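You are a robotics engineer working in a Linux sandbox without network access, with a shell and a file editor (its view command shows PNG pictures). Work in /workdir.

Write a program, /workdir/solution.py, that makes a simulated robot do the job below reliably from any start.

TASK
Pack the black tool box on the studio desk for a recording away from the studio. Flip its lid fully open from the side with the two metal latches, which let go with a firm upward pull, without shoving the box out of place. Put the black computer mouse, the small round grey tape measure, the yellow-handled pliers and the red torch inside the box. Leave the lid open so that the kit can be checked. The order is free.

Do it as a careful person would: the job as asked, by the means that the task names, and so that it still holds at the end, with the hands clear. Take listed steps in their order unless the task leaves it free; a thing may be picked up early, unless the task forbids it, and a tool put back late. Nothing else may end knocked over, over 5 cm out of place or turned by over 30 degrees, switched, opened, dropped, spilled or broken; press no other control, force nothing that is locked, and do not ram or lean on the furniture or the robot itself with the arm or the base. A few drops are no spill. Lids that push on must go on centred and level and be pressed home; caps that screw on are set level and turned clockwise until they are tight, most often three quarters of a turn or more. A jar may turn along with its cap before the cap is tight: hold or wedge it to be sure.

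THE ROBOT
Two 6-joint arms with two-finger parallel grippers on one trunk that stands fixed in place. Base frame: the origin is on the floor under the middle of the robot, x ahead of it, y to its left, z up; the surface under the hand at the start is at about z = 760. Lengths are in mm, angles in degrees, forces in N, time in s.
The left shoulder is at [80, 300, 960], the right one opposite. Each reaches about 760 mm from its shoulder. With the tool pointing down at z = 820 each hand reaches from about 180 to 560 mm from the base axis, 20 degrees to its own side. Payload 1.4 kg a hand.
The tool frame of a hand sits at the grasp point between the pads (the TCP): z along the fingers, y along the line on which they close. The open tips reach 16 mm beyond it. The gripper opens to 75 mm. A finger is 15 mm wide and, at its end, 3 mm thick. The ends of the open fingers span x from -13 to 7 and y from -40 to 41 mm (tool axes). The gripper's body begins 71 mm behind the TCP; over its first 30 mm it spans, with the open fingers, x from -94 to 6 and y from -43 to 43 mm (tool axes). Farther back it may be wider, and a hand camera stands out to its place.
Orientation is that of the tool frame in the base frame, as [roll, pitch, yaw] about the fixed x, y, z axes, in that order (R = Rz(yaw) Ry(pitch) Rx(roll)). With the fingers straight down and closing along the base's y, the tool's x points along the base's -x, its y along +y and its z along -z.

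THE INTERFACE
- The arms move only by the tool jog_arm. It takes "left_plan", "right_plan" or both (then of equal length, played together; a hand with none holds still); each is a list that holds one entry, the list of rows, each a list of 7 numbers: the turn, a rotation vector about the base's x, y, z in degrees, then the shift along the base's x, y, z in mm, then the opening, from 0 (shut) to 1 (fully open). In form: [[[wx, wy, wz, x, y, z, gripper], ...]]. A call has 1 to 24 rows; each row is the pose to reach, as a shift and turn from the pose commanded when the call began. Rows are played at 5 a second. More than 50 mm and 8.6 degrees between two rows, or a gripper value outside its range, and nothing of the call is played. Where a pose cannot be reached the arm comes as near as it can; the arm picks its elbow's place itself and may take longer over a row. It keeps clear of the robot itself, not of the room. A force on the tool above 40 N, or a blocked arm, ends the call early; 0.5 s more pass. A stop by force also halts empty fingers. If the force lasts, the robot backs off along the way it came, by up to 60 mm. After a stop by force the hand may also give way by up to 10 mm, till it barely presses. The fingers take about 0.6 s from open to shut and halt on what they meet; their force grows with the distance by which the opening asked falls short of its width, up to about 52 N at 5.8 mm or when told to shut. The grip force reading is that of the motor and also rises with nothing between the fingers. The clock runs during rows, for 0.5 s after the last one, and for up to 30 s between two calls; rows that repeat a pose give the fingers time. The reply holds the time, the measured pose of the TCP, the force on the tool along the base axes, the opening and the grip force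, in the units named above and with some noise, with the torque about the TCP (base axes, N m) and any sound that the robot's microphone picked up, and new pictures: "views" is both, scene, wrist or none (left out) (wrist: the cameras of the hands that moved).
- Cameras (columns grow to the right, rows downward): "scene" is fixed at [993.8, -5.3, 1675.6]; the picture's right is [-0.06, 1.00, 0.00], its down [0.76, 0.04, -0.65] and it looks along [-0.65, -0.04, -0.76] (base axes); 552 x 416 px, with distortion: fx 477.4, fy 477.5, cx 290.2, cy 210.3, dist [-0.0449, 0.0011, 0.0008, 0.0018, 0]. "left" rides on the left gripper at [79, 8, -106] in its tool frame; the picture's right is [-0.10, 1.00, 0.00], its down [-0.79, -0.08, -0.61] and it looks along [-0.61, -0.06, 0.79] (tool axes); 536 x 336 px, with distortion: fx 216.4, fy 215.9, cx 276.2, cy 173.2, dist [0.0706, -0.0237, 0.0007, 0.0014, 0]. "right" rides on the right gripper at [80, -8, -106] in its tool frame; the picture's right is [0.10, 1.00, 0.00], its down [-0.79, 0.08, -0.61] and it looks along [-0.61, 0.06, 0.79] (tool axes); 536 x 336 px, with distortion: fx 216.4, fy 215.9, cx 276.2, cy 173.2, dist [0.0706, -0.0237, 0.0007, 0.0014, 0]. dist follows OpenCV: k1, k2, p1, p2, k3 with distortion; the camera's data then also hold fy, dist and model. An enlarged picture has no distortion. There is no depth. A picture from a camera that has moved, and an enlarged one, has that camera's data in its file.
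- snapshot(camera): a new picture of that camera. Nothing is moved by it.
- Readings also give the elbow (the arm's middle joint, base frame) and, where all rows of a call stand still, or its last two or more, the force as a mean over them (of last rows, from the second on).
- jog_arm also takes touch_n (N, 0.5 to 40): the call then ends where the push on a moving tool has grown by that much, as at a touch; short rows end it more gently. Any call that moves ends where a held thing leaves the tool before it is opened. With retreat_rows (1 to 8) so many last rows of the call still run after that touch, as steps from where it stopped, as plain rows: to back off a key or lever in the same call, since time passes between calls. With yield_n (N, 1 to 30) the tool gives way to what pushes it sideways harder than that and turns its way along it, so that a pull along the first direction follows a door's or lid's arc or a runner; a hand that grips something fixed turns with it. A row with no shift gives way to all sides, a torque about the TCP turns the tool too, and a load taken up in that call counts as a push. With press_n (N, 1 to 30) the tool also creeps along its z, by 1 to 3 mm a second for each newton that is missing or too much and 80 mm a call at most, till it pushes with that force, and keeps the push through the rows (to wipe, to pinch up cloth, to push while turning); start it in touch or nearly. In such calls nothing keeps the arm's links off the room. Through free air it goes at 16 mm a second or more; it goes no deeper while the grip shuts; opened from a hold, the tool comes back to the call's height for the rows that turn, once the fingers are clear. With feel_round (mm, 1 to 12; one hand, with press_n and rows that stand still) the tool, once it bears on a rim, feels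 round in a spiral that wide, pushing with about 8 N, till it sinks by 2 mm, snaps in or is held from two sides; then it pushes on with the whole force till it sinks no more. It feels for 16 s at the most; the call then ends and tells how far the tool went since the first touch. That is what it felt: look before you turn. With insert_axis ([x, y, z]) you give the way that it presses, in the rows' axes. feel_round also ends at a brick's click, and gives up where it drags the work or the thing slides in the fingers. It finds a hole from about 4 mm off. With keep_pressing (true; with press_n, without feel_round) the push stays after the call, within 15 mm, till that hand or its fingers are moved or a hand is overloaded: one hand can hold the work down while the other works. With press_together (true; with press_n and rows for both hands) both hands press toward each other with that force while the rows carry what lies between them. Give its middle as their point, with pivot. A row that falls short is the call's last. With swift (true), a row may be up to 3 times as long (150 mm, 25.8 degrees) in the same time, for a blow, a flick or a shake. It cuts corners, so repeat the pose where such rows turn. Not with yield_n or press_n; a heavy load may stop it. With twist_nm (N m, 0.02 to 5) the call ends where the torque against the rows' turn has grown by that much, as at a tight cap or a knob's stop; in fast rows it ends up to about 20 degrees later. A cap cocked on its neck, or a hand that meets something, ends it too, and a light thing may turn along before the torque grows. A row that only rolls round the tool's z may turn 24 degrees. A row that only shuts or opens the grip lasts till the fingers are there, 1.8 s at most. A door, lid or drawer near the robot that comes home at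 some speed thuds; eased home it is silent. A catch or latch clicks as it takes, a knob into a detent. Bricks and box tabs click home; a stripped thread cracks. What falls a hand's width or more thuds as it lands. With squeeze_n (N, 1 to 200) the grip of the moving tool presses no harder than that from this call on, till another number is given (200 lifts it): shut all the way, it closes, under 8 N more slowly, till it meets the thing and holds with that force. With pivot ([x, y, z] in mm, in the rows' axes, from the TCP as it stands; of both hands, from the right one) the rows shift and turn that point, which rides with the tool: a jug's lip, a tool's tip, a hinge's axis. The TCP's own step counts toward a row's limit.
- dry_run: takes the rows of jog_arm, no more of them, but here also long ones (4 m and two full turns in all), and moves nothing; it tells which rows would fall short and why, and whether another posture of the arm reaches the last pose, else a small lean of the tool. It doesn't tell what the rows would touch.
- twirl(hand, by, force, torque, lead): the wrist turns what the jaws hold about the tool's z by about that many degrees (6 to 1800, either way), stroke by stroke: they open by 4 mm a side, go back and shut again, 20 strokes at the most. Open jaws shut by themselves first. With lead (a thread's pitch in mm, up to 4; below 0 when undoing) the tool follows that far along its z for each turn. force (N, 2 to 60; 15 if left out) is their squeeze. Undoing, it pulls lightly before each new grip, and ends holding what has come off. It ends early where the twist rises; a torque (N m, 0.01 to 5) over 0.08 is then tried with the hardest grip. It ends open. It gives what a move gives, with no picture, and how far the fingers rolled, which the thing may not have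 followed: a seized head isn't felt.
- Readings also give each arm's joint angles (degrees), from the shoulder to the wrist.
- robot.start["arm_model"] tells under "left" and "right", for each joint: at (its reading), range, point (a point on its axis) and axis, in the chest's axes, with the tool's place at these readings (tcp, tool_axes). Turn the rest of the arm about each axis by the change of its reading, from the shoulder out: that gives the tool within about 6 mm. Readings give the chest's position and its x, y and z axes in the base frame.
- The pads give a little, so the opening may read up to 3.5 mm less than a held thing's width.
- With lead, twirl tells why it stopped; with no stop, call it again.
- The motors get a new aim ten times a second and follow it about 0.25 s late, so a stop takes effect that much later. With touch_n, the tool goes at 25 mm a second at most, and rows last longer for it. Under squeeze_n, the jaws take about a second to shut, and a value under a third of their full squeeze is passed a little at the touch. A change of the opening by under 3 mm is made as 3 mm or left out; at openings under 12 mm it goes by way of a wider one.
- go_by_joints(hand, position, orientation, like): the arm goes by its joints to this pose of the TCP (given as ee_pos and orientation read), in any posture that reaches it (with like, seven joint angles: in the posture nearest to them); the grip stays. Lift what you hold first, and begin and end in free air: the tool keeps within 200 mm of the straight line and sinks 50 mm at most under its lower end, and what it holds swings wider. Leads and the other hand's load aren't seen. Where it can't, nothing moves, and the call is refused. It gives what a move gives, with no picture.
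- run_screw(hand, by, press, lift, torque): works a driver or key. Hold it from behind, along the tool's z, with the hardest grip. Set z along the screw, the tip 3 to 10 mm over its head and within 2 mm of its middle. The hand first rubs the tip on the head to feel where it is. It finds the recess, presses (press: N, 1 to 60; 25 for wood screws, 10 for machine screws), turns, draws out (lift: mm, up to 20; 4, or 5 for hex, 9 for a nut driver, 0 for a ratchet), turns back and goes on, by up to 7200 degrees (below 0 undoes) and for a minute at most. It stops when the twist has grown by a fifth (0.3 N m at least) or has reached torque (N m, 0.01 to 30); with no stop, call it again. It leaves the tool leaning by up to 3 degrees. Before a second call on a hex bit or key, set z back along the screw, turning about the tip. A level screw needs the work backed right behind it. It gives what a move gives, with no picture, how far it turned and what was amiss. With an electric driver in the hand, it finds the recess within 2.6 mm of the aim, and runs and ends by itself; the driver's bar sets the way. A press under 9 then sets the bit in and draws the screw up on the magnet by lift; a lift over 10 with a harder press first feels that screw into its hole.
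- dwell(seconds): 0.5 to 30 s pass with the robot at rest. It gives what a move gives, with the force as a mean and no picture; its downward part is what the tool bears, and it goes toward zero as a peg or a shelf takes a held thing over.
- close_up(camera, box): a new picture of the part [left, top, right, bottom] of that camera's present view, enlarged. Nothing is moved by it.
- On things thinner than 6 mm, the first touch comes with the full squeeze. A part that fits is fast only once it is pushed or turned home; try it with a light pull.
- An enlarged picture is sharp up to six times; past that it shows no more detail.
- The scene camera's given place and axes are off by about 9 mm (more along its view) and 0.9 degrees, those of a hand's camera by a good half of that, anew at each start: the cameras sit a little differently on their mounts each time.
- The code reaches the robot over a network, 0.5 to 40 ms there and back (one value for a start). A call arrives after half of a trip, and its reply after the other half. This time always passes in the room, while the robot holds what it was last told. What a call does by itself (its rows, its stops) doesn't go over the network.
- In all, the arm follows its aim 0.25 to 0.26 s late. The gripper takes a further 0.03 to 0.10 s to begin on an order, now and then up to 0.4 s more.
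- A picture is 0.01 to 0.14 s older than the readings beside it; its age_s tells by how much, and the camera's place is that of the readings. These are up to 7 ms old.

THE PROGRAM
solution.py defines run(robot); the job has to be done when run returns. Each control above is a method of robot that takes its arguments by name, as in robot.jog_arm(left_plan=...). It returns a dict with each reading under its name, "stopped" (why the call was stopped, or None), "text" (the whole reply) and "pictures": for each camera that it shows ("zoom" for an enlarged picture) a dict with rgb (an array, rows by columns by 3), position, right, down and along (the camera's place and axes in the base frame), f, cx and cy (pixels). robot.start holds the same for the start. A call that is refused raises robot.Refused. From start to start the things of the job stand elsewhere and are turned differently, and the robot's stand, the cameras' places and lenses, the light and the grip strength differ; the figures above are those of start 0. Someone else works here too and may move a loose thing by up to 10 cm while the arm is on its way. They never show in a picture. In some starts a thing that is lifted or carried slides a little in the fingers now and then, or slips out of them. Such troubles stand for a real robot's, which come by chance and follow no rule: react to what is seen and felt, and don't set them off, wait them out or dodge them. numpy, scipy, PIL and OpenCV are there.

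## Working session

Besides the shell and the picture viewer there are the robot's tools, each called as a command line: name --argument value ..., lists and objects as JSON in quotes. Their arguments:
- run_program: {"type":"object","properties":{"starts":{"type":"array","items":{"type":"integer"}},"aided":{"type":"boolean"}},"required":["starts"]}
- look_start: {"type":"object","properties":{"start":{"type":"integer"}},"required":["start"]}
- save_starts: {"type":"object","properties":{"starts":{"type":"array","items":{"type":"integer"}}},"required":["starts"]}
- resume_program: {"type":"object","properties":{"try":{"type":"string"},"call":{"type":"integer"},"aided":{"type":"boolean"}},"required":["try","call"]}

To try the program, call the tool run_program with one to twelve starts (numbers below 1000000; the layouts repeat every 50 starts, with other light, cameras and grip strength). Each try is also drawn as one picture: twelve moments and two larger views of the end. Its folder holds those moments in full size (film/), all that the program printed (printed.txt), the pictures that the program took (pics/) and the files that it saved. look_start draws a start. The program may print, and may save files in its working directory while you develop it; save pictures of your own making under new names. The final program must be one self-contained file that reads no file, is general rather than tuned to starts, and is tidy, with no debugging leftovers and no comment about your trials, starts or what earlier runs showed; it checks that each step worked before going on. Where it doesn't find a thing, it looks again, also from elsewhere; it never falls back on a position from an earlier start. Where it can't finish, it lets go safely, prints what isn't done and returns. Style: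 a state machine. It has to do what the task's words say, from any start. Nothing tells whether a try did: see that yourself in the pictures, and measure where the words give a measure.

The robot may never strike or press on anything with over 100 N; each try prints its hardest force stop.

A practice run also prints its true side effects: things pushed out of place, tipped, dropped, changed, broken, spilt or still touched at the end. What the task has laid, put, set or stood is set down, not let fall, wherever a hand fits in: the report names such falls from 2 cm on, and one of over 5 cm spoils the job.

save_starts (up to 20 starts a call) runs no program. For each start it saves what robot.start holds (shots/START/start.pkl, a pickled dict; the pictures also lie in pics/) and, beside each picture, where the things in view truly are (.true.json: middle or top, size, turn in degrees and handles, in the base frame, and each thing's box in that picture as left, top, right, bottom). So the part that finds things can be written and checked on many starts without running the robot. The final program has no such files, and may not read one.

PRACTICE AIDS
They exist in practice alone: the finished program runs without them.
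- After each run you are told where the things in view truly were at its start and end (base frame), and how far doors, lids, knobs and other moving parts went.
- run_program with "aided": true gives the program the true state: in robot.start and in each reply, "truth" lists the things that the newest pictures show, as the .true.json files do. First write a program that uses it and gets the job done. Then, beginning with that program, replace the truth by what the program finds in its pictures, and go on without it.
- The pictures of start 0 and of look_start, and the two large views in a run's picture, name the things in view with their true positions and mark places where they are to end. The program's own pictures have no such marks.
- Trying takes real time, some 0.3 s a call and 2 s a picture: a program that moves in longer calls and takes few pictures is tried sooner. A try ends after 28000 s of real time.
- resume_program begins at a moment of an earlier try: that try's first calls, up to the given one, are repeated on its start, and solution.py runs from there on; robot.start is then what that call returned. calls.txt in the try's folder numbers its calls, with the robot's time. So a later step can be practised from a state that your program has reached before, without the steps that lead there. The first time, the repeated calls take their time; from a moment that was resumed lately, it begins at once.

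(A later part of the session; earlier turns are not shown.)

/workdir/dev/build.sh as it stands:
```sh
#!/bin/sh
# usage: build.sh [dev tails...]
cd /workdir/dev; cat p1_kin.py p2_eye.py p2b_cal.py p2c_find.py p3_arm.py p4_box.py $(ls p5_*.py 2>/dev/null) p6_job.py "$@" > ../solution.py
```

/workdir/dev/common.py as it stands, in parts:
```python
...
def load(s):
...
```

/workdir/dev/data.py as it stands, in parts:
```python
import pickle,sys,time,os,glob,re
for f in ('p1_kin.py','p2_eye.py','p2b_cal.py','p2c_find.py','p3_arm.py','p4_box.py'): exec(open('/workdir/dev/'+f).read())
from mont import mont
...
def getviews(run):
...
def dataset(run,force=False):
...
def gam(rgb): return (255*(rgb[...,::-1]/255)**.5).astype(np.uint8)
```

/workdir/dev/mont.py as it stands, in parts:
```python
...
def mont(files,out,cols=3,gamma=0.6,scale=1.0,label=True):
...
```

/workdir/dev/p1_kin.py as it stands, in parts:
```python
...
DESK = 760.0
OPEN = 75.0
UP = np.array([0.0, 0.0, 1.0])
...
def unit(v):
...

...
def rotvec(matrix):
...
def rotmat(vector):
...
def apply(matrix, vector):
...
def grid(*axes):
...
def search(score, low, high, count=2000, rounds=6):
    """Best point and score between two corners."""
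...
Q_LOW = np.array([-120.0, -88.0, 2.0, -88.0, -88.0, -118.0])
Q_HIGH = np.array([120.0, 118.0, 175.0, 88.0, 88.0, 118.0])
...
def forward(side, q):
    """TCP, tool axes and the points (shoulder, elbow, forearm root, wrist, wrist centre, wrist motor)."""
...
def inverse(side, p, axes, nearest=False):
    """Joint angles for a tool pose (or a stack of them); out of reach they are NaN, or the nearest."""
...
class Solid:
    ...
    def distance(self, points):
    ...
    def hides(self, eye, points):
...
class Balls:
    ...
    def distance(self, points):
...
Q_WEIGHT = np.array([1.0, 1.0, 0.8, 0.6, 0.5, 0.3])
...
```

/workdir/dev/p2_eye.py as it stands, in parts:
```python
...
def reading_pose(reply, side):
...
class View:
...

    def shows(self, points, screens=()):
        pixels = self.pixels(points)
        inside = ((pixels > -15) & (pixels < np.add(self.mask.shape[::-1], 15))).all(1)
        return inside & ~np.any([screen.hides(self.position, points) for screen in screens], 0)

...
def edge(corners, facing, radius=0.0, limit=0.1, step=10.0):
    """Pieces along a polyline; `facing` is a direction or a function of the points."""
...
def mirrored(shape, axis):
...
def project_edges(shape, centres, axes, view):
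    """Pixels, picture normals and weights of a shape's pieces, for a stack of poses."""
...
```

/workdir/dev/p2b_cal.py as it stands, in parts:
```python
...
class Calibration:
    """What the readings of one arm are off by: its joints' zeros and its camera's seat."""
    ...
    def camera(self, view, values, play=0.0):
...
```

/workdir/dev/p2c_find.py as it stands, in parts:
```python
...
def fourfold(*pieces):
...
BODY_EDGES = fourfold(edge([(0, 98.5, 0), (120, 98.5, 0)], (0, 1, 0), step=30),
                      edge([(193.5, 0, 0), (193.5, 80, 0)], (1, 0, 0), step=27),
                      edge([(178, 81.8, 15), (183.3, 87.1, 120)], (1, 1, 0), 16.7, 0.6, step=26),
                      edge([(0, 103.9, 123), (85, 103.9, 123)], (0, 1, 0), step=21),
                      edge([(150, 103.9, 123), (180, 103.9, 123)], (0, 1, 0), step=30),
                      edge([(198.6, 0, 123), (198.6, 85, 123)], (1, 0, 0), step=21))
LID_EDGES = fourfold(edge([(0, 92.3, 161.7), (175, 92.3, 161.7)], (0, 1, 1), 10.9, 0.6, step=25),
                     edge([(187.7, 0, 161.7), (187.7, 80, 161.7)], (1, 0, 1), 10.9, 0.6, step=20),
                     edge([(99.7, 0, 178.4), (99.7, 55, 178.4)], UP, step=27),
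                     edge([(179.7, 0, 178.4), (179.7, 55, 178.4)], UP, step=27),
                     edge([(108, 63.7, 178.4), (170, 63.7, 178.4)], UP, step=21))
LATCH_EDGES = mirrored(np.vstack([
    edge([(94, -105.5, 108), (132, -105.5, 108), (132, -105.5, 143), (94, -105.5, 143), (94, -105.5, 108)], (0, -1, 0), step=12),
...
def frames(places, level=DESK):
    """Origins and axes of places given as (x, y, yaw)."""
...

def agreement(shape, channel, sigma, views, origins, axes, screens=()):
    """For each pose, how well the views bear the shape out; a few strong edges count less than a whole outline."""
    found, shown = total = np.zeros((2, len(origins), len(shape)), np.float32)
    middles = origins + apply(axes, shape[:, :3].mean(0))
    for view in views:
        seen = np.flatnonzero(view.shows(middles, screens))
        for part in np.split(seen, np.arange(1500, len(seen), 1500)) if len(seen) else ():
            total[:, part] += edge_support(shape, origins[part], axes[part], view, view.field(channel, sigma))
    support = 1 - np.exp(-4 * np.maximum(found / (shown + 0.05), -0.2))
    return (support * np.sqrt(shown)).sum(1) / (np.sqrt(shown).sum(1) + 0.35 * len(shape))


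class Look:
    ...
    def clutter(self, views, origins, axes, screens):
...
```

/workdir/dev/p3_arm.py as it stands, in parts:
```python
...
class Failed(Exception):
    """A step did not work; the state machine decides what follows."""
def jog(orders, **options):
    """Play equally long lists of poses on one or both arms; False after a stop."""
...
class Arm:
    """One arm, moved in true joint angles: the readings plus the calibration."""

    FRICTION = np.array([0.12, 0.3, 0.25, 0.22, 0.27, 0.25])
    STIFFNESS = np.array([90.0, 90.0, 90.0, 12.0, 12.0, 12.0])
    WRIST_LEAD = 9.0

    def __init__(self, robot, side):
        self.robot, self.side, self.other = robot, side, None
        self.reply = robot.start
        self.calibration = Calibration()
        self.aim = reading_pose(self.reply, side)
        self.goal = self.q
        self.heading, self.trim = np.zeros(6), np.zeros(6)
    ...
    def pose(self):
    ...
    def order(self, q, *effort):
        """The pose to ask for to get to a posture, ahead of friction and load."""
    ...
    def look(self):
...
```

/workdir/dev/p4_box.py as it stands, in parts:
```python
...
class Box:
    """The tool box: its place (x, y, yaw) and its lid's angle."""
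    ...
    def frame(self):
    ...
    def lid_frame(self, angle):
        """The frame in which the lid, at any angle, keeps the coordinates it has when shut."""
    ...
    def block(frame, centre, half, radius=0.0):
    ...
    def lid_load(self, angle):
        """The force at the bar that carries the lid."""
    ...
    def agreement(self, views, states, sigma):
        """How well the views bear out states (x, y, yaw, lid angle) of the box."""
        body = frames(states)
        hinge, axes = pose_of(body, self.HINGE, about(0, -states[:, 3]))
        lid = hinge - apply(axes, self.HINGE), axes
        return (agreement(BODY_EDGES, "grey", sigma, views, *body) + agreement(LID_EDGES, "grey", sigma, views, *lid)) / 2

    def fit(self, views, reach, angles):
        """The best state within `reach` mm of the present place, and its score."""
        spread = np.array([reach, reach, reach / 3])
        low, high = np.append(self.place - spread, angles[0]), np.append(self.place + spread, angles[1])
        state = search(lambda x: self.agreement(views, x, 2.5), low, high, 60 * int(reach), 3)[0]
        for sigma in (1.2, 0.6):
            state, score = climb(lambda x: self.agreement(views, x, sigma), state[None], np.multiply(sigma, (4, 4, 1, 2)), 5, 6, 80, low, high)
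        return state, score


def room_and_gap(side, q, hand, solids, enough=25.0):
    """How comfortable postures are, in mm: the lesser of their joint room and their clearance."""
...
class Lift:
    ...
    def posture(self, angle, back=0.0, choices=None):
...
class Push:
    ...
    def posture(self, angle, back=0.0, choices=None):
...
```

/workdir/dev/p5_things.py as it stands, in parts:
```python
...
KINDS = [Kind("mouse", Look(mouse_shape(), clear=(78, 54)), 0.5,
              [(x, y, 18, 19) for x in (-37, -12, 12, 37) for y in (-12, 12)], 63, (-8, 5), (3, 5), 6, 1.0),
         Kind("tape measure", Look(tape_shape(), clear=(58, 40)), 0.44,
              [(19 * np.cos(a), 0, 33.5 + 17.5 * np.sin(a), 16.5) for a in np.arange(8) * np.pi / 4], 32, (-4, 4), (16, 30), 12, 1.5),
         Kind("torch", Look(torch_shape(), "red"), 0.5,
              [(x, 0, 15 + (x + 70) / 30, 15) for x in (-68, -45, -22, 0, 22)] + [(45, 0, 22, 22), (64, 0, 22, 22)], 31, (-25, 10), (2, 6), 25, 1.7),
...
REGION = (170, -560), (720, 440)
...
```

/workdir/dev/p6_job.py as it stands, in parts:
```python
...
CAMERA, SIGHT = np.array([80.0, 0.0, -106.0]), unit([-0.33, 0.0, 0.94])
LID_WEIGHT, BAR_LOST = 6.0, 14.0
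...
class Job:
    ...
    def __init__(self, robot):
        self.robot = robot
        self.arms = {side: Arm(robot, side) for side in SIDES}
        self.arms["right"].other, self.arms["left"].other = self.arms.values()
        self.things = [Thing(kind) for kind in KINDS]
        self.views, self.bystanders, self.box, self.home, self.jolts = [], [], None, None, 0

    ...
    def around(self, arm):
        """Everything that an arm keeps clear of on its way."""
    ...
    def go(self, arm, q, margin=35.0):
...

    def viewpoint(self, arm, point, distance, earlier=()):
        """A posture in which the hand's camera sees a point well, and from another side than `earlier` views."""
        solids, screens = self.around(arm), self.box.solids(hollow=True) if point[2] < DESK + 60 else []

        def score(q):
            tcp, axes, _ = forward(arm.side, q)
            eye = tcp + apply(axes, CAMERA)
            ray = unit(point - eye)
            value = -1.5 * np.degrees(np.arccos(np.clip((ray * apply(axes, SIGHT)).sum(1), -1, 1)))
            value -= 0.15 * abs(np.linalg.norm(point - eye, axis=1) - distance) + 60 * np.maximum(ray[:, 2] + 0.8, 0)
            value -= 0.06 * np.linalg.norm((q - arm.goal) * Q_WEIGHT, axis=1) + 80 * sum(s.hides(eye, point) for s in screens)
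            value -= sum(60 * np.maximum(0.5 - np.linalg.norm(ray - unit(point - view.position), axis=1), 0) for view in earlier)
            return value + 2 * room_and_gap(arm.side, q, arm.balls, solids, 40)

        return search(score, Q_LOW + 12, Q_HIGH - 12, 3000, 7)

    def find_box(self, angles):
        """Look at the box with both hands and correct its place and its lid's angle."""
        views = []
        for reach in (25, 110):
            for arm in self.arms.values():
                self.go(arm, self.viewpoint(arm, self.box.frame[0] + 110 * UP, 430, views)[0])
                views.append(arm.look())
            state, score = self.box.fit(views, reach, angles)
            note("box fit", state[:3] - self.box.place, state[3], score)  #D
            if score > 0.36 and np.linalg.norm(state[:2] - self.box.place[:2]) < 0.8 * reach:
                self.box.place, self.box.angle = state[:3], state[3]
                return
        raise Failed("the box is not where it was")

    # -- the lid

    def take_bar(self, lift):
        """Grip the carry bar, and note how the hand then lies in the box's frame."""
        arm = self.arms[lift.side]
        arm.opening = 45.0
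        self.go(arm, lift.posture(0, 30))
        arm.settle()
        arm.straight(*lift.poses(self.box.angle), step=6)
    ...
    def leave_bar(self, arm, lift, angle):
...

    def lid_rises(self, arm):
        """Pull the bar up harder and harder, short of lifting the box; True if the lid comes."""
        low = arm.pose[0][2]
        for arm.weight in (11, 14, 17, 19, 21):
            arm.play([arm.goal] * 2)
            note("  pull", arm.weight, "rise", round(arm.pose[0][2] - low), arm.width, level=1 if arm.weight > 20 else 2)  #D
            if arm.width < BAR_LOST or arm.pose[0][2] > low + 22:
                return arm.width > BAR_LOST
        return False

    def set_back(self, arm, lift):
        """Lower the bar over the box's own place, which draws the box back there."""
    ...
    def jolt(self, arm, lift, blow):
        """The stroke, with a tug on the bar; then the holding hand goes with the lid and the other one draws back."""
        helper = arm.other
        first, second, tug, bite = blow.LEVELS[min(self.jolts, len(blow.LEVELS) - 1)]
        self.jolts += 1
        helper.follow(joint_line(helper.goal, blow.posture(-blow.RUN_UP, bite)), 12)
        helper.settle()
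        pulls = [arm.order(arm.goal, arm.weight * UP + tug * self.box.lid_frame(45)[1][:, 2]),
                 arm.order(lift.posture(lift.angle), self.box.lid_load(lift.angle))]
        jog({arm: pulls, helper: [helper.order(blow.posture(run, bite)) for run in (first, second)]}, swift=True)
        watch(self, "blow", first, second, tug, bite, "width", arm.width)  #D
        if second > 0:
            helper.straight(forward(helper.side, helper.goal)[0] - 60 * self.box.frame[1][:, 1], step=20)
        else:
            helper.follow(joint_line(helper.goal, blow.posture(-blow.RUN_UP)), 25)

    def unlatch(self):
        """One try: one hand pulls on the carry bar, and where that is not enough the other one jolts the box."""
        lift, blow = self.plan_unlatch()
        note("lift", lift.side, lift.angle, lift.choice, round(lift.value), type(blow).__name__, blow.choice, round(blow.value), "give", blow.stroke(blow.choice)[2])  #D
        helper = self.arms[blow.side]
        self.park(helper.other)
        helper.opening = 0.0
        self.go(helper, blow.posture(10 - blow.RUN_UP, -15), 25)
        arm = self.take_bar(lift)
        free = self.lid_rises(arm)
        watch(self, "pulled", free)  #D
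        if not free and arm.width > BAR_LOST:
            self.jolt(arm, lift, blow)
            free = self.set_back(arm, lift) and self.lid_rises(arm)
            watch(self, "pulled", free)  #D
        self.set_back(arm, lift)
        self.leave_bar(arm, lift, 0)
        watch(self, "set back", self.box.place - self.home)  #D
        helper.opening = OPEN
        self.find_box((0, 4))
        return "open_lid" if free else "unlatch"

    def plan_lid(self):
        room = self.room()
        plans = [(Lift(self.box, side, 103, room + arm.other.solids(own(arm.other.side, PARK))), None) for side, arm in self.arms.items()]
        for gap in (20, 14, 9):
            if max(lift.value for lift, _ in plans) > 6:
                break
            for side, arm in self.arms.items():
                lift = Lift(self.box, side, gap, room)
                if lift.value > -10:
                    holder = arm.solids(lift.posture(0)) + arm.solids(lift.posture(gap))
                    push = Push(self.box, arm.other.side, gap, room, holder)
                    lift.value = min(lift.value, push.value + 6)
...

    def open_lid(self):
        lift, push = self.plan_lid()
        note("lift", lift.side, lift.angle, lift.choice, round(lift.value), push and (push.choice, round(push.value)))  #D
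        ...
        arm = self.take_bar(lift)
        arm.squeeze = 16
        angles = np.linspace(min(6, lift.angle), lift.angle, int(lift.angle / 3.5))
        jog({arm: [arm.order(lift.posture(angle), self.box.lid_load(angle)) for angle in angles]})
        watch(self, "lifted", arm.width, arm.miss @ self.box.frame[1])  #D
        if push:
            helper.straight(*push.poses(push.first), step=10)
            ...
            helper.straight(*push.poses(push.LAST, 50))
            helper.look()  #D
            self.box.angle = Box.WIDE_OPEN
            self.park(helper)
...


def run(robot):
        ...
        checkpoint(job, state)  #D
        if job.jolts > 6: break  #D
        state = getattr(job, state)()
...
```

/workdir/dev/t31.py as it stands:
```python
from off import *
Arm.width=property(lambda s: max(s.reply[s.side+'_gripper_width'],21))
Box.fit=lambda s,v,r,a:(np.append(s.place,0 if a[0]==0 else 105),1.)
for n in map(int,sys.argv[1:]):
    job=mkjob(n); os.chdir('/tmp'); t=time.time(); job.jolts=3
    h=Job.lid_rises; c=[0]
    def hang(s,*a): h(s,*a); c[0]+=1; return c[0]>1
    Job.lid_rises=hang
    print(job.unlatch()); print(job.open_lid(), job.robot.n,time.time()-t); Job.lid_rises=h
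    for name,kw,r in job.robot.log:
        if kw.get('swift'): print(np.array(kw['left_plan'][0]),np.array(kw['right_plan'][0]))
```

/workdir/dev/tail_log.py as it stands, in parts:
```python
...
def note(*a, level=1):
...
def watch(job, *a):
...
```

resume_program --try "032_start19" --call 48 --aided true

```text
start 19: the program ran to its end; ended at 235 s after 80 calls; force stops 0; side effects: none; picture: runs/035_start19/film.png
truly, at the start (base frame, mm): tool box lid middle [533.0, 90.0, 927.0], turned to -0.0 degrees (shut 0.0, open 105.0); computer mouse middle [493.0, -207.0, 779.0], turned -112.0 degrees; tool box middle [532.0, 90.0, 821.0], turned 79.0 degrees; tape measure middle [294.0, 130.0, 793.0], turned 146.0 degrees; pliers middle [318.0, -342.0, 768.0], turned -142.0 degrees; torch middle [266.0, -181.0, 782.0], turned 49.0 degrees; tumbler middle [490.0, -460.0, 806.0], turned -90.0 degrees; notepad middle [380.0, 480.0, 764.0], turned -90.0 degrees; controller stop key middle [670.0, -302.0, 794.0], slid to -0.0 (shut 0.0, open 3.0); controller play key middle [670.0, -268.0, 794.0], slid to -0.0 (shut 0.0, open 3.0); controller undo key middle [670.0, -336.0, 794.0], slid to -0.0 (shut 0.0, open 3.0); controller record key middle [670.0, -234.0, 794.0], slid to -0.0 (shut 0.0, open 3.0); controller bounce key middle [670.0, -370.0, 794.0], slid to -0.0 (shut 0.0, open 3.0); controller arm key middle [670.0, -200.0, 794.0], slid to -0.0 (shut 0.0, open 3.0); mug middle [520.0, -580.0, 807.0], turned -30.0 degrees; water bottle middle [590.0, 440.0, 866.0], turned -90.0 degrees
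truly, at the end (base frame, mm): tool box lid middle [367.0, 122.0, 977.0], turned to 105.0 degrees (shut 0.0, open 105.0); computer mouse middle [493.0, -207.0, 779.0], turned -112.0 degrees; tool box middle [539.0, 91.0, 822.0], turned 80.0 degrees; tape measure middle [294.0, 130.0, 793.0], turned 146.0 degrees; pliers middle [318.0, -342.0, 768.0], turned -142.0 degrees; torch middle [266.0, -181.0, 782.0], turned 49.0 degrees; controller arm key middle [670.0, -200.0, 794.0], slid to -0.0 (shut 0.0, open 3.0); controller record key middle [670.0, -234.0, 794.0], slid to -0.0 (shut 0.0, open 3.0); controller play key middle [670.0, -268.0, 794.0], slid to -0.0 (shut 0.0, open 3.0); controller stop key middle [670.0, -302.0, 794.0], slid to -0.0 (shut 0.0, open 3.0); controller undo key middle [670.0, -336.0, 794.0], slid to -0.0 (shut 0.0, open 3.0); controller bounce key middle [670.0, -370.0, 794.0], slid to -0.0 (shut 0.0, open 3.0); transport controller middle [710.0, -320.0, 775.0], turned -90.0 degrees; controller track knob middle [740.0, -320.0, 800.0], turned to 0.0 degrees (shut 0.0, open 270.0); interface monitor knob middle [794.0, 5.0, 821.0], turned to 67.5 degrees (shut 0.0, open 270.0); interface speaker pair key middle [752.0, 87.0, 814.0], slid to -0.0 (shut 0.0, open 3.0)
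truly, parts that move: tool box lid turns from 0 (shut) to 105 (open) degrees: -0 at the start, -0 to 105 on the way, 105 at the end; controller stop key slides from 0 (shut) to 3 (open) mm: -0 at the start, -0 to -0 on the way, -0 at the end; controller play key slides from 0 (shut) to 3 (open) mm: -0 at the start, -0 to -0 on the way, -0 at the end; controller undo key slides from 0 (shut) to 3 (open) mm: -0 at the start, -0 to -0 on the way, -0 at the end; controller record key slides from 0 (shut) to 3 (open) mm: -0 at the start, -0 to -0 on the way, -0 at the end; controller bounce key slides from 0 (shut) to 3 (open) mm: -0 at the start, -0 to -0 on the way, -0 at the end; controller arm key slides from 0 (shut) to 3 (open) mm: -0 at the start, -0 to -0 on the way, -0 at the end; interface mute key slides from 0 (shut) to 3 (open) mm: -0 at the start, -0 to -0 on the way, -0 at the end
== 48 unlatch t 84
lift left 18 [ -0.    0.1 -11.6  -8.1  -0.4] 18 Knock [  1.    5.5   7.2 -57.7] 9 give 0.02
bar left 22.3 miss [-0.8 -1.6 -0.7]
  pull 21 rise 7 22.3
64 pulled False | lid 0.1 z 2 2 box [0.6 2.2] 0.0
69 blow 70 -70 0 0 width 21.9 | lid 27.6 z 1 98 box [  1.3 -26.3] 1.0
  pull 21 rise 25 22.3
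87 pulled True | lid 10.8 z 16 39 box [  0.2 -17.3] 1.0
98 set back [ 5.1 -0.5  0.5] | lid 2.4 z 1 10 box [ 2.3 -6.7] 1.0
box fit [4.1 3.2 0.1] 2.69 0.44
== 104 open_lid t 171
lift left 103 [  0.3   0.8 -16.7  15.   -3.5] 16 None
bar left 22.1 miss [-0.6 -0.5 -2.3]
114 lifted 22.3 [-2.3 -0.8  2.6] | lid 99.2 z 1 204 box [ 2.3 -6.7] 1.0
120 left | lid 105.0 z 1 199 box [ 2.3 -6.7] 1.0
box fit [-0.5 -5.   4. ] 81.45 0.23
box fit [-1.1 -0.4  1. ] 105.46 0.33
Traceback (most recent call last):
  File "solution.py", line 1360, in run
    try: _run(robot)
         ~~~~^^^^^^^
  File "solution.py", line 1300, in run
    state = getattr(job, state)()
  File "solution.py", line 1289, in open_lid
    self.find_box((60, 110))
    ~~~~~~~~~~~~~^^^^^^^^^^^
  File "solution.py", line 1136, in find_box
    raise Failed("the box is not where it was")
<run_path>.Failed: the box is not where it was
```

```bash
cd /workdir/dev; export OMP_NUM_THREADS=1 OPENBLAS_NUM_THREADS=1; cat >> data.py <<'E'
def later(run,base):
    "views of a resumed run, with the calibration of the run it came from"
    c=dataset(base)[3]; V=getviews('/workdir/runs/'+run); V=[v for v in V if v.call>0]
    for v in V:
        k=Calibration(); k.values,k.shift=c[v.side]; v.position,v.axes=k.camera(v,k.values)
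    return V
def draw(im,sh,frame,v,col=(0,255,0)):
    px,_,w=project_edges(sh,frame[0][None],frame[1][None],v)
    for u,ww in zip(px[0],w[0]):
        if ww>0 and abs(u).max()<2000: cv2.circle(im,tuple(np.round(u).astype(int)),1,col,-1)
E
cat > t39.py <<'E'
exec(open('/workdir/dev/data.py').read())
V=later('035_start19','032_start19'); ims=[]
for v,ang in zip(V,(2.4,2.4,105,105,105,105)):
    b=Box([533.5,85.5,79.5]); im=gam(v.rgb).copy(); draw(im,BODY_EDGES,b.frame,v); draw(im,LID_EDGES,b.lid_frame(ang),v,(0,0,255)); ims.append(im)
mont(ims,'/workdir/view/v.png',2,1,1)
E
python3 t39.py
```

```text
(no output)
```

View /workdir/view/v.png

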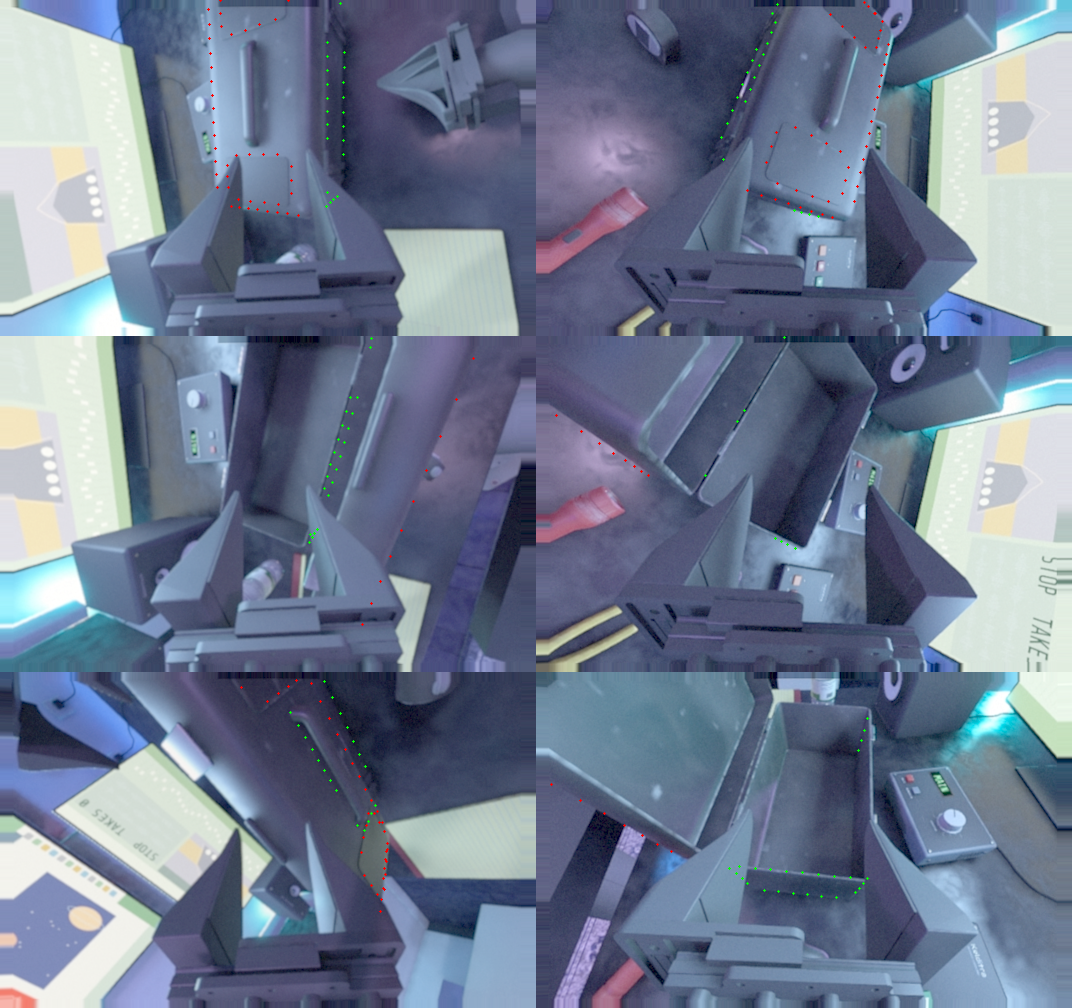

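```bash
cd /workdir/dev; export OMP_NUM_THREADS=1 OPENBLAS_NUM_THREADS=1; python3 - <<'E'
s=open('p2c_find.py').read()
s=s.replace('''LATCH_EDGES = mirrored(''','''RIM_EDGES = fourfold(edge([(0, 102.5, 123.5), (180, 102.5, 123.5)], UP, limit=-2, step=20),
                     edge([(197.5, 0, 123.5), (197.5, 85, 123.5)], UP, limit=-2, step=14))
LATCH_EDGES = mirrored(''')
open('p2c_find.py','w').write(s)
s=open('p4_box.py').read()
s=s.replace('''        return (agreement(BODY_EDGES, "grey", sigma, views, *body) + agreement(LID_EDGES, "grey", sigma, views, *lid)) / 2
''','''        shapes = (RIM_EDGES, RIM_EDGES) if states[0, 3] > 45 else (BODY_EDGES, LID_EDGES)
        return np.mean([agreement(shape, "grey", sigma, views, *frame, margin=300) for shape, frame in zip(shapes, (body, lid))], 0)
''')
open('p4_box.py','w').write(s)
s=open('p2c_find.py').read()
s=s.replace("def agreement(shape, channel, sigma, views, origins, axes, screens=()):","def agreement(shape, channel, sigma, views, origins, axes, screens=(), margin=15):")
s=s.replace("view.shows(middles, screens))","view.shows(middles, screens, margin))")
open('p2c_find.py','w').write(s)
s=open('p2_eye.py').read()
s=s.replace("def shows(self, points, screens=()):","def shows(self, points, screens=(), margin=15):")
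s=s.replace("((pixels > -15) & (pixels < np.add(self.mask.shape[::-1], 15)))","((pixels > -margin) & (pixels < np.add(self.mask.shape[::-1], margin)))")
open('p2_eye.py','w').write(s)
E
cat > t39.py <<'E'
exec(open('/workdir/dev/data.py').read())
V=later('035_start19','032_start19'); ims=[]
for vs in ([0,1],[2,3],[3,5],[2,3,4,5]):
  for reach in (25,110):
    for ang in ((0,4),(80,108)):
        t=time.time(); b=Box([533.5,85.5,79.5]); b.place+=(0.5*reach,-0.4*reach,0.15*reach); st,sc=b.fit([V[i] for i in vs],reach,ang); print(vs,reach,ang,st,round(sc,2),round(time.time()-t,1))
b=Box(st[:3])
for v in V[2:]:
    im=gam(v.rgb).copy(); draw(im,RIM_EDGES,b.frame,v); draw(im,RIM_EDGES,b.lid_frame(st[3]),v,(0,0,255)); ims.append(im)
mont(ims,'/workdir/view/v.png',2,1,1)
E
python3 t39.py
```

```text
[0, 1] 25 (0, 4) [536.7  87.3  79.    2.8] 0.44 0.1
[0, 1] 25 (80, 108) [562.4  96.9  82.3 108. ] 0.38 0.1
[0, 1] 110 (0, 4) [536.7  87.5  79.1   2.9] 0.44 0.3
[0, 1] 110 (80, 108) [562.   96.7  82.3 108. ] 0.38 0.3
[2, 3] 25 (0, 4) [535.1  66.7  78.1   0.2] 0.2 0.1
[2, 3] 25 (80, 108) [537.7  86.4  78.3 104.4] 0.53 0.1
[2, 3] 110 (0, 4) [532.7  61.   77.9   2.6] 0.2 0.3
[2, 3] 110 (80, 108) [537.5  86.1  78.3 104.3] 0.53 0.2
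[3, 5] 25 (0, 4) [522.7  88.6  79.9   0.3] 0.21 0.1
[3, 5] 25 (80, 108) [536.7  80.4  79.3 104.6] 0.5 0.1
[3, 5] 110 (0, 4) [523.1  88.5  79.8   0.6] 0.21 0.3
[3, 5] 110 (80, 108) [536.9  80.2  79.1 104.5] 0.5 0.2
[2, 3, 4, 5] 25 (0, 4) [531.8  62.5  79.3   4. ] 0.22 0.2
[2, 3, 4, 5] 25 (80, 108) [536.6  79.9  79.6 104.7] 0.54 0.1
[2, 3, 4, 5] 110 (0, 4) [531.7  62.3  79.3   4. ] 0.22 0.5
[2, 3, 4, 5] 110 (80, 108) [533.8  81.2  79.3 103.7] 0.54 0.5
```

View /workdir/view/v.png

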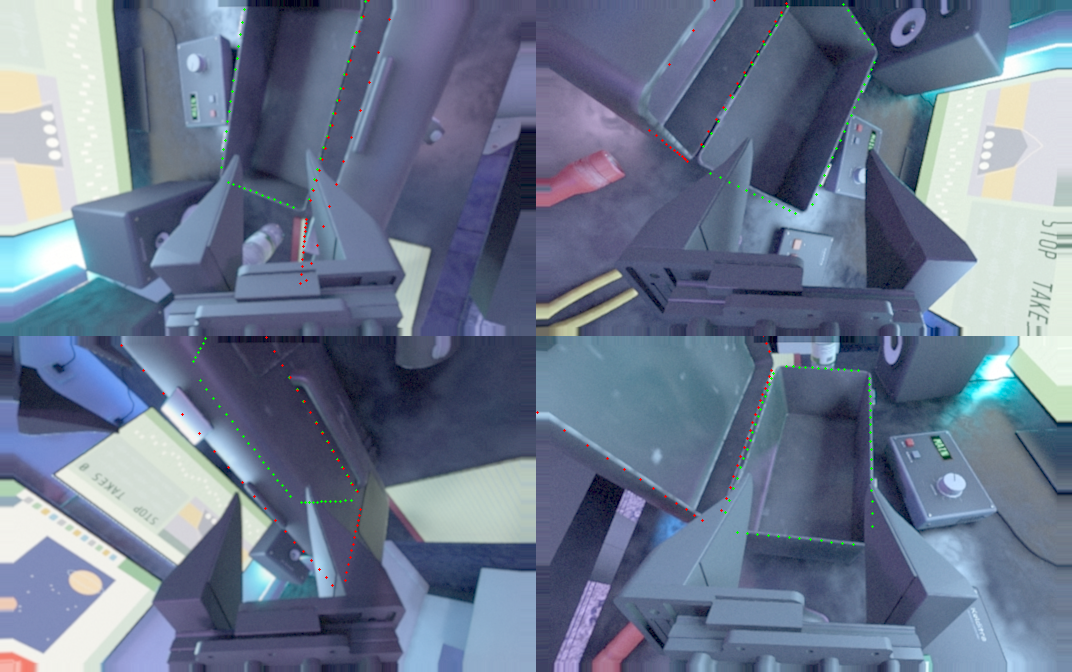

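```bash
cd /workdir/dev; python3 - <<'E'
s=open('p4_box.py').read()
s=s.replace('''        return np.mean([agreement(shape, "grey", sigma, views, *frame, margin=300) for shape, frame in zip(shapes, (body, lid))], 0)
''','''        parts = [agreement(shape, "grey", sigma, views, *frame, margin=300) for shape, frame in zip(shapes, (body, lid))]
        return (np.mean(parts, 0) + np.min(parts, 0)) / 2
''')
s=s.replace("low, high, 60 * int(reach), 3)[0]","low, high, 150 * int(reach), 4)[0]")
open('p4_box.py','w').write(s)
s=open('p6_job.py').read()
a=s.index('    def viewpoint('); b=s.index('    # -- the lid')
s=s[:a]+'''    def look_at(self, arms, point, distance, screens, earlier):
        """A picture of a point, by the arm that sees it best and from another side than `earlier` views."""
        def score(q):
            tcp, axes, _ = forward(arm.side, q)
            eye = tcp + apply(axes, CAMERA)
            ray = unit(point - eye)
            value = -1.5 * np.degrees(np.arccos(np.clip((ray * apply(axes, SIGHT)).sum(1), -1, 1)))
            value -= 0.15 * abs(np.linalg.norm(point - eye, axis=1) - distance) + 60 * np.maximum(ray[:, 2] + 0.8, 0)
            value -= 0.06 * np.linalg.norm((q - arm.goal) * Q_WEIGHT, axis=1) + 80 * sum(s.hides(eye, point) for s in screens)
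            value -= sum(60 * np.maximum(0.5 - np.linalg.norm(ray - unit(point - view.position), axis=1), 0) for view in earlier)
            return value + 2 * room_and_gap(arm.side, q, arm.balls, solids, 40)

        plans = []
        for arm in arms:
            solids = self.around(arm)
            plans.append((*search(score, Q_LOW + 12, Q_HIGH - 12, 3000, 7), arm))
        q, _, arm = max(plans, key=lambda plan: plan[1])
        self.go(arm, q)
        return arm.look()

    def find_box(self):
        """Look at the box and correct its place and its lid's angle."""
        views = []
        for reach in (25, 110, 110):
            for arm in self.arms.values():
                screens = [Box.block(self.box.lid_frame(self.box.angle), (0, 0, 150), (260, 140, 30))] * (self.box.angle > 45)
                views.append(self.look_at([arm], self.box.frame[0] + 110 * UP, 450, screens, views))
            state, score = max((self.box.fit(views, reach, angles) for angles in ((0, 4), (80, 108))), key=lambda fit: fit[1])
            note("box fit", state[:3] - self.box.place, state[3], score)  #D
            if score > 0.33 and np.linalg.norm(state[:2] - self.box.place[:2]) < 0.8 * reach:
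                self.box.place, self.box.angle = state[:3], state[3]
                return
        raise Failed("the box is not where it was")

'''+s[b:]
s=s.replace('''    def lid_rises(self, arm):
        """Pull the bar up harder and harder, short of lifting the box; True if the lid comes."""
        low = arm.pose[0][2]
''','''    def has_risen(self, arm, lift, height):
        return arm.width > BAR_LOST and arm.pose[0][2] > DESK + lift.held[0][2] + height

    def pull_bar(self, arm, lift):
        """Pull the bar up harder and harder, short of lifting the box; True if the lid comes."""
''')
s=s.replace('''round(arm.pose[0][2] - low), arm.width''','''round(arm.pose[0][2] - DESK - lift.held[0][2]), arm.width''')
s=s.replace('''            if arm.width < BAR_LOST or arm.pose[0][2] > low + 22:
                return arm.width > BAR_LOST
        return False
''','''            if self.has_risen(arm, lift, 18 + 5 * self.tries):
                return True
        return False
''')
s=s.replace('''blow.LEVELS[min(self.jolts, len(blow.LEVELS) - 1)]
        self.jolts += 1
''','''blow.LEVELS[min(self.tries, len(blow.LEVELS) - 1)]
''').replace("self.jolts","self.tries").replace("job.jolts","job.tries")
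a=s.index('        free = self.lid_rises(arm)'); b=s.index('    def plan_lid(self):')
s=s[:a]+'''        free = self.pull_bar(arm, lift)
        watch(self, "pulled", free)  #D
        if not free and arm.width > BAR_LOST:
            self.jolt(arm, lift, blow)
            free = self.has_risen(arm, lift, 1.2 * lift.angle)
            watch(self, "drawn back", free, round(arm.pose[0][2] - DESK - lift.held[0][2]))  #D
        self.tries += 1
        self.set_back(arm, lift)
        self.leave_bar(arm, lift, 0)
        watch(self, "set back", self.box.place - self.home)  #D
        helper.opening = OPEN
        self.find_box()
        return "open_lid" if free or self.box.angle > 1.5 else "unlatch"

'''+s[b:]
s=s.replace('''        arm.squeeze = 16
        angles = np.linspace(min(6, lift.angle), lift.angle, int(lift.angle / 3.5))
        jog({arm: [arm.order(lift.posture(angle), self.box.lid_load(angle)) for angle in angles]})
        watch(self, "lifted", arm.width, arm.miss @ self.box.frame[1])  #D
''','''        arm.squeeze = 20
        first = min(lift.angle, 20)
        self.swing_lid(arm, lift, 2, first)
        watch(self, "lifted", arm.width, arm.miss @ self.box.frame[1], round(arm.pose[0][2] - DESK - lift.held[0][2]))  #D
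        if not self.has_risen(arm, lift, 0.8 * first):
            self.set_back(arm, lift)
            self.leave_bar(arm, lift, 0)
            return "unlatch"
        self.swing_lid(arm, lift, first, lift.angle)
''')
s=s.replace('''    def open_lid(self):
''','''    def swing_lid(self, arm, lift, start, end):
        angles = np.linspace(start, end, int((end - start) / 3.5) + 2)[1:]
        jog({arm: [arm.order(lift.posture(angle), self.box.lid_load(angle)) for angle in angles]})

    def open_lid(self):
''')
s=s.replace("self.find_box((60, 110))","self.find_box()")
s=s.replace('''            helper.look()  #D
            self.box.angle''','''            self.box.angle''')
open('p6_job.py','w').write(s)
E
sed -i 's/job.jolts=3/job.tries=3/; s/Job.lid_rises/Job.has_risen/g; s/return c\[0\]>1/return c[0]>5/; s/0 if a\[0\]==0 else 105),1.)/s.angle),1.)/' t31.py; export OMP_NUM_THREADS=1 OPENBLAS_NUM_THREADS=1; python3 t31.py 16 | grep -v '^ *\[' | tail -5; ./build.sh state.py tail_log.py
```

```text
57 left
59 pushed [ 2.3 -1.4 16.4]
box fit [0. 0. 0.] 105.0 1.0
67 end
done 67 13.948073148727417
```

resume_program --try "032_start16" --call 48 --aided true

```text
start 16: the program ran to its end; ended at 247 s after 71 calls; force stops 0; side effects: none; picture: runs/036_start16/film.png
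truly, at the start (base frame, mm): tool box lid middle [521.0, 53.0, 927.0], turned to -0.0 degrees (shut 0.0, open 105.0); computer mouse middle [575.0, -288.0, 779.0], turned -112.0 degrees; tool box middle [522.0, 53.0, 821.0], turned -93.0 degrees; tape measure middle [283.0, 50.0, 793.0], turned 47.0 degrees; pliers middle [321.0, -333.0, 768.0], turned 122.0 degrees; torch middle [298.0, -154.0, 782.0], turned -164.0 degrees; tumbler middle [540.0, -460.0, 806.0], turned -90.0 degrees; notepad middle [430.0, 480.0, 764.0], turned -90.0 degrees; mug middle [570.0, -580.0, 807.0], turned -30.0 degrees; controller stop key middle [720.0, -302.0, 794.0], slid to -0.0 (shut 0.0, open 3.0); controller undo key middle [720.0, -336.0, 794.0], slid to -0.0 (shut 0.0, open 3.0); controller play key middle [720.0, -268.0, 794.0], slid to -0.0 (shut 0.0, open 3.0); controller bounce key middle [720.0, -370.0, 794.0], slid to -0.0 (shut 0.0, open 3.0); controller record key middle [720.0, -234.0, 794.0], slid to -0.0 (shut 0.0, open 3.0); controller arm key middle [720.0, -200.0, 794.0], slid to -0.0 (shut 0.0, open 3.0); water bottle middle [640.0, 440.0, 866.0], turned -90.0 degrees
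truly, at the end (base frame, mm): tool box lid middle [700.0, 38.0, 977.0], turned to 105.0 degrees (shut 0.0, open 105.0); computer mouse middle [575.0, -288.0, 779.0], turned -112.0 degrees; tool box middle [526.0, 50.0, 822.0], turned -94.0 degrees; tape measure middle [283.0, 50.0, 793.0], turned 47.0 degrees; pliers middle [321.0, -333.0, 768.0], turned 122.0 degrees; torch middle [298.0, -154.0, 782.0], turned -164.0 degrees; lid middle [640.0, 440.0, 970.0], turned -90.0 degrees; water bottle middle [640.0, 440.0, 866.0], turned -90.0 degrees
truly, parts that move: tool box lid turns from 0 (shut) to 105 (open) degrees: -0 at the start, -0 to 105 on the way, 105 at the end; controller stop key slides from 0 (shut) to 3 (open) mm: -0 at the start, -0 to -0 on the way, -0 at the end; controller undo key slides from 0 (shut) to 3 (open) mm: -0 at the start, -0 to -0 on the way, -0 at the end; controller play key slides from 0 (shut) to 3 (open) mm: -0 at the start, -0 to -0 on the way, -0 at the end; controller bounce key slides from 0 (shut) to 3 (open) mm: -0 at the start, -0 to -0 on the way, -0 at the end; controller record key slides from 0 (shut) to 3 (open) mm: -0 at the start, -0 to -0 on the way, -0 at the end; controller arm key slides from 0 (shut) to 3 (open) mm: -0 at the start, -0 to -0 on the way, -0 at the end; controller track knob turns from 0 (shut) to 270 (open) degrees: 0 at the start, 0 to 0 on the way, 0 at the end
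== 48 unlatch t 85
lift right 18 [ 0.2 39.2 12.3 38.5 -0.2] 11 Flick [ 8.9 24.8  7.2 92.8] -2 give 1.43
bar right 22.0 miss [ 1.5 -2.5  0.7]
  call 60 STOP stopped in row 2 (right hand): the arm was blocked; the commanded pose is now the measured one
  pull 21 rise 8 22.0
62 pulled False | lid 0.1 z 1 3 box [ 2.1 -1.9] 0.0
66 blow 75 100 0 2 width 17.2 | lid 26.5 z 1 95 box [3.9 5.1] -1.0
68 drawn back True 48 | lid 26.6 z 1 95 box [3.9 5.1] -1.0
  call 71 STOP stopped in row 2 (right hand): the held thing left the tool; the commanded pose is now the measured one
75 set back [-2.5  0.1  0. ] | lid 2.5 z 1 10 box [2.8 6.1] -1.0
box fit [10.9 -5.1  1.3] 2.33 0.27
box fit [ 7.6 -3.3 -1.1] 3.06 0.46
== 87 open_lid t 167
lift left 20 [  0.2 -13.1   7.7  36.    1.2] 14 (array([31.5, 16.8,  1.5, -3.7, -8.5, 23.4, 90.2]), 22)
bar left 22.2 miss [-4.1 -0.7 -3.4]
99 lifted 20.9 [-4.5 -0.4 -4.1] 31 | lid 17.4 z 1 64 box [2.7 6.1] -1.0
103 under [-0.5  0.7  5.6] | lid 21.4 z 1 78 box [2.7 6.1] -1.0
107 left | lid 21.4 z 1 78 box [2.7 6.1] -1.0
110 pushed [ 4.8 -4.3 35.3] | lid 105.0 z 1 199 box [2.8 4.1] -1.0
box fit [-0.5 -2.   0.7] 106.25 0.49
118 end | lid 105.0 z 1 199 box [2.9 4.1] -1.0
== 119 done t 245
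```

```bash
cd /workdir/dev; cat > t40.py <<'E'
exec(open('/workdir/dev/data.py').read())
for run,side,base in (('036_start16','right',48),('035_start19','left',48)):
    st,log=pickle.load(open('/workdir/runs/'+run+'/log.pkl','rb')); aim=reading_pose(st,side)
    for i,(n,kw,r) in enumerate(log[:17]):
        if n!='jog_arm': continue
        if side+'_plan' in kw:
            w=np.array(kw[side+'_plan'][0][-1]); aim=(aim[0]+w[3:6],rotmat(w[:3])@aim[1])
        p=reading_pose(r,side)
        if i>7: print(base+i+1,r['stopped'] and r['stopped'][:40],'dp',aim[0]-p[0],round(np.linalg.norm(aim[0]-p[0])),'dr',round(np.linalg.norm(rotvec(aim[1]@p[1].T)),1),'dq',inverse(side,*aim,nearest=True)-inverse(side,*p,nearest=True),r[side+'_force'])
        if r['stopped']: aim=p
E
python3 t40.py
```

```text
57 None dp [21.8 18.2 61.1] 67 dr 12.9 dq [-0.1 -3.5 -1.2 -7.6  1.5 -1.2] [-4.6, -4.2, -10.3]
58 None dp [24.1 21.7 80.8] 87 dr 16.3 dq [-0.1 -5.1 -0.7 -9.8  2.  -1.4] [-7.7, -5.5, -14.2]
59 None dp [ 26.6  24.9 100.7] 107 dr 19.6 dq [ -0.   -6.1  -1.3 -11.3   2.4  -1.5] [-3.9, -4.1, -13.3]
60 stopped in row 2 (right hand): the arm w dp [ 28.3  26.7 105.6] 113 dr 20.5 dq [ -0.1  -6.2  -1.9 -11.6   2.6  -1.4] [0.0, 0.1, -2.3]
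61 None dp [ 23.3  26.6 105.9] 112 dr 19.2 dq [ 0.3 -5.4 -4.1 -9.2  2.3 -0.7] [-17.8, -11.8, -22.1]
63 None dp [ 23.7  26.3 105.7] 112 dr 19.2 dq [ 0.2 -5.4 -4.2 -9.2  2.3 -0.8] [-10.3, -6.5, -19.4]
64 None dp [ 23.6  26.3 105.7] 111 dr 19.2 dq [ 0.2 -5.4 -4.1 -9.2  2.3 -0.8] [-9.9, -6.6, -20.1]
65 None dp [-2.2  5.5 27.6] 28 dr 3.5 dq [ 0.5 -2.7  0.6 -1.6 -0.1  0.6] [8.0, 4.5, -3.2]
57 None dp [0.7 1.8 3.4] 4 dr 0.6 dq [ 0.3 -0.3 -0.2  0.1 -0.1  0.7] [11.8, -4.6, 5.2]
58 None dp [ -7.4   7.3 -15.4] 19 dr 3.9 dq [ 0.3  1.7 -0.2  2.3  0.5  0.9] [6.7, -3.0, 7.0]
59 None dp [11.8 -8.4 48.9] 51 dr 8.4 dq [ 0.3 -3.4 -2.6 -2.2 -2.1  0.4] [-8.2, 2.2, -14.2]
60 None dp [ 14.3 -11.5  61.8] 64 dr 10.6 dq [ 0.2 -4.  -3.7 -2.6 -2.5  0.2] [10.3, -3.7, -7.4]
61 None dp [ 16.2 -14.4  75. ] 78 dr 12.8 dq [ 0.1 -4.9 -4.4 -3.3 -3.1  0.1] [3.6, -1.8, -13.7]
62 None dp [ 18.1 -15.   83.5] 87 dr 14.3 dq [ 0.2 -5.3 -5.  -3.6 -3.4  0. ] [10.4, -4.9, -11.4]
63 None dp [ 20.5 -17.3  90.9] 95 dr 15.9 dq [ 0.2 -5.6 -5.3 -4.5 -3.7 -0.1] [16.9, -5.9, -10.6]
65 None dp [ 20.6 -16.6  91.4] 95 dr 15.9 dq [ 0.3 -5.7 -5.4 -4.5 -3.7 -0.1] [6.7, -3.3, -14.0]
```

```bash
cd /workdir/dev; sed -i 's/WRIST_LEAD = 9.0/WRIST_LEAD = 7.5/' p3_arm.py; export OMP_NUM_THREADS=1 OPENBLAS_NUM_THREADS=1
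cat >> data.py <<'E'
SETS='015_start1 015_start3 015_start10 015_start22 017_start2 017_start7 018_start15 018_start16 032_start16 032_start19'.split()
TN={'mouse':('computer mouse',90),'tape measure':('tape measure',0),'torch':('torch',0),'pliers':('pliers',0)}
def truebox(V,T):
    b=Box([*T['tool box']['centre'][:2],T['tool box']['yaw']]); b.place=b.fit(V,25,(0,.1))[0][:3]; return b
E
cat > t41.py <<'E'
exec(open('/workdir/dev/data.py').read()); exec(open('/workdir/dev/p5_things.py').read())
for run in SETS[int(sys.argv[1])::2]:
    V,W,T,c=dataset(run); box=truebox(V,T); o=run+' '
    for k in KINDS[:2]:
        look=k.look; tp=np.array(T[TN[k.name][0]]['centre'][:2]); sc=box.solids()
        places=grid(*map(np.arange,(*REGION[0],0),(*np.add(REGION[1],1),180),look.step))
        for s in sc: places=places[s.distance(frames(places,DESK+10)[0])>10]
        t=time.time(); a=agreement(look.shape[::2],look.channel,2.5,V,*frames(places),sc); cl=look.clutter(V,*frames(places),sc); o+=' | %s %.0fs'%(k.name[:4],time.time()-t)
        for w in (0,.2,.4,.6):
            v=a-w*cl; rank=None
            for i in range(100):
                p=places[v.argmax()]; v[np.linalg.norm((places-p)[:,:2],axis=1)<27]=-1
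                if np.linalg.norm(p[:2]-tp)<28: rank=i; break
            o+=' %s'%rank
    print(o,flush=True)
E
(python3 t41.py 0 > /tmp/a.txt 2>&1 &  python3 t41.py 1 > /tmp/b.txt 2>&1; wait); cat /tmp/a.txt /tmp/b.txt
```

```text
015_start1  | mous 3s 0 0 0 0 | tape 3s 0 0 0 0
015_start10  | mous 3s 7 3 3 3 | tape 3s 0 0 0 0
017_start2  | mous 3s 0 0 0 0 | tape 3s 0 0 0 0
018_start15  | mous 3s 0 0 0 0 | tape 3s 0 0 0 0
032_start16  | mous 3s 31 30 28 25 | tape 3s 0 0 0 0
015_start3  | mous 3s 1 0 0 0 | tape 3s 0 0 0 0
015_start22  | mous 3s 1 0 0 0 | tape 3s 0 0 0 0
017_start7  | mous 3s 0 0 0 0 | tape 3s 0 0 0 0
018_start16  | mous 3s 23 26 27 27 | tape 3s 0 0 0 0
032_start19  | mous 3s 2 1 1 1 | tape 3s 0 0 0 0
```

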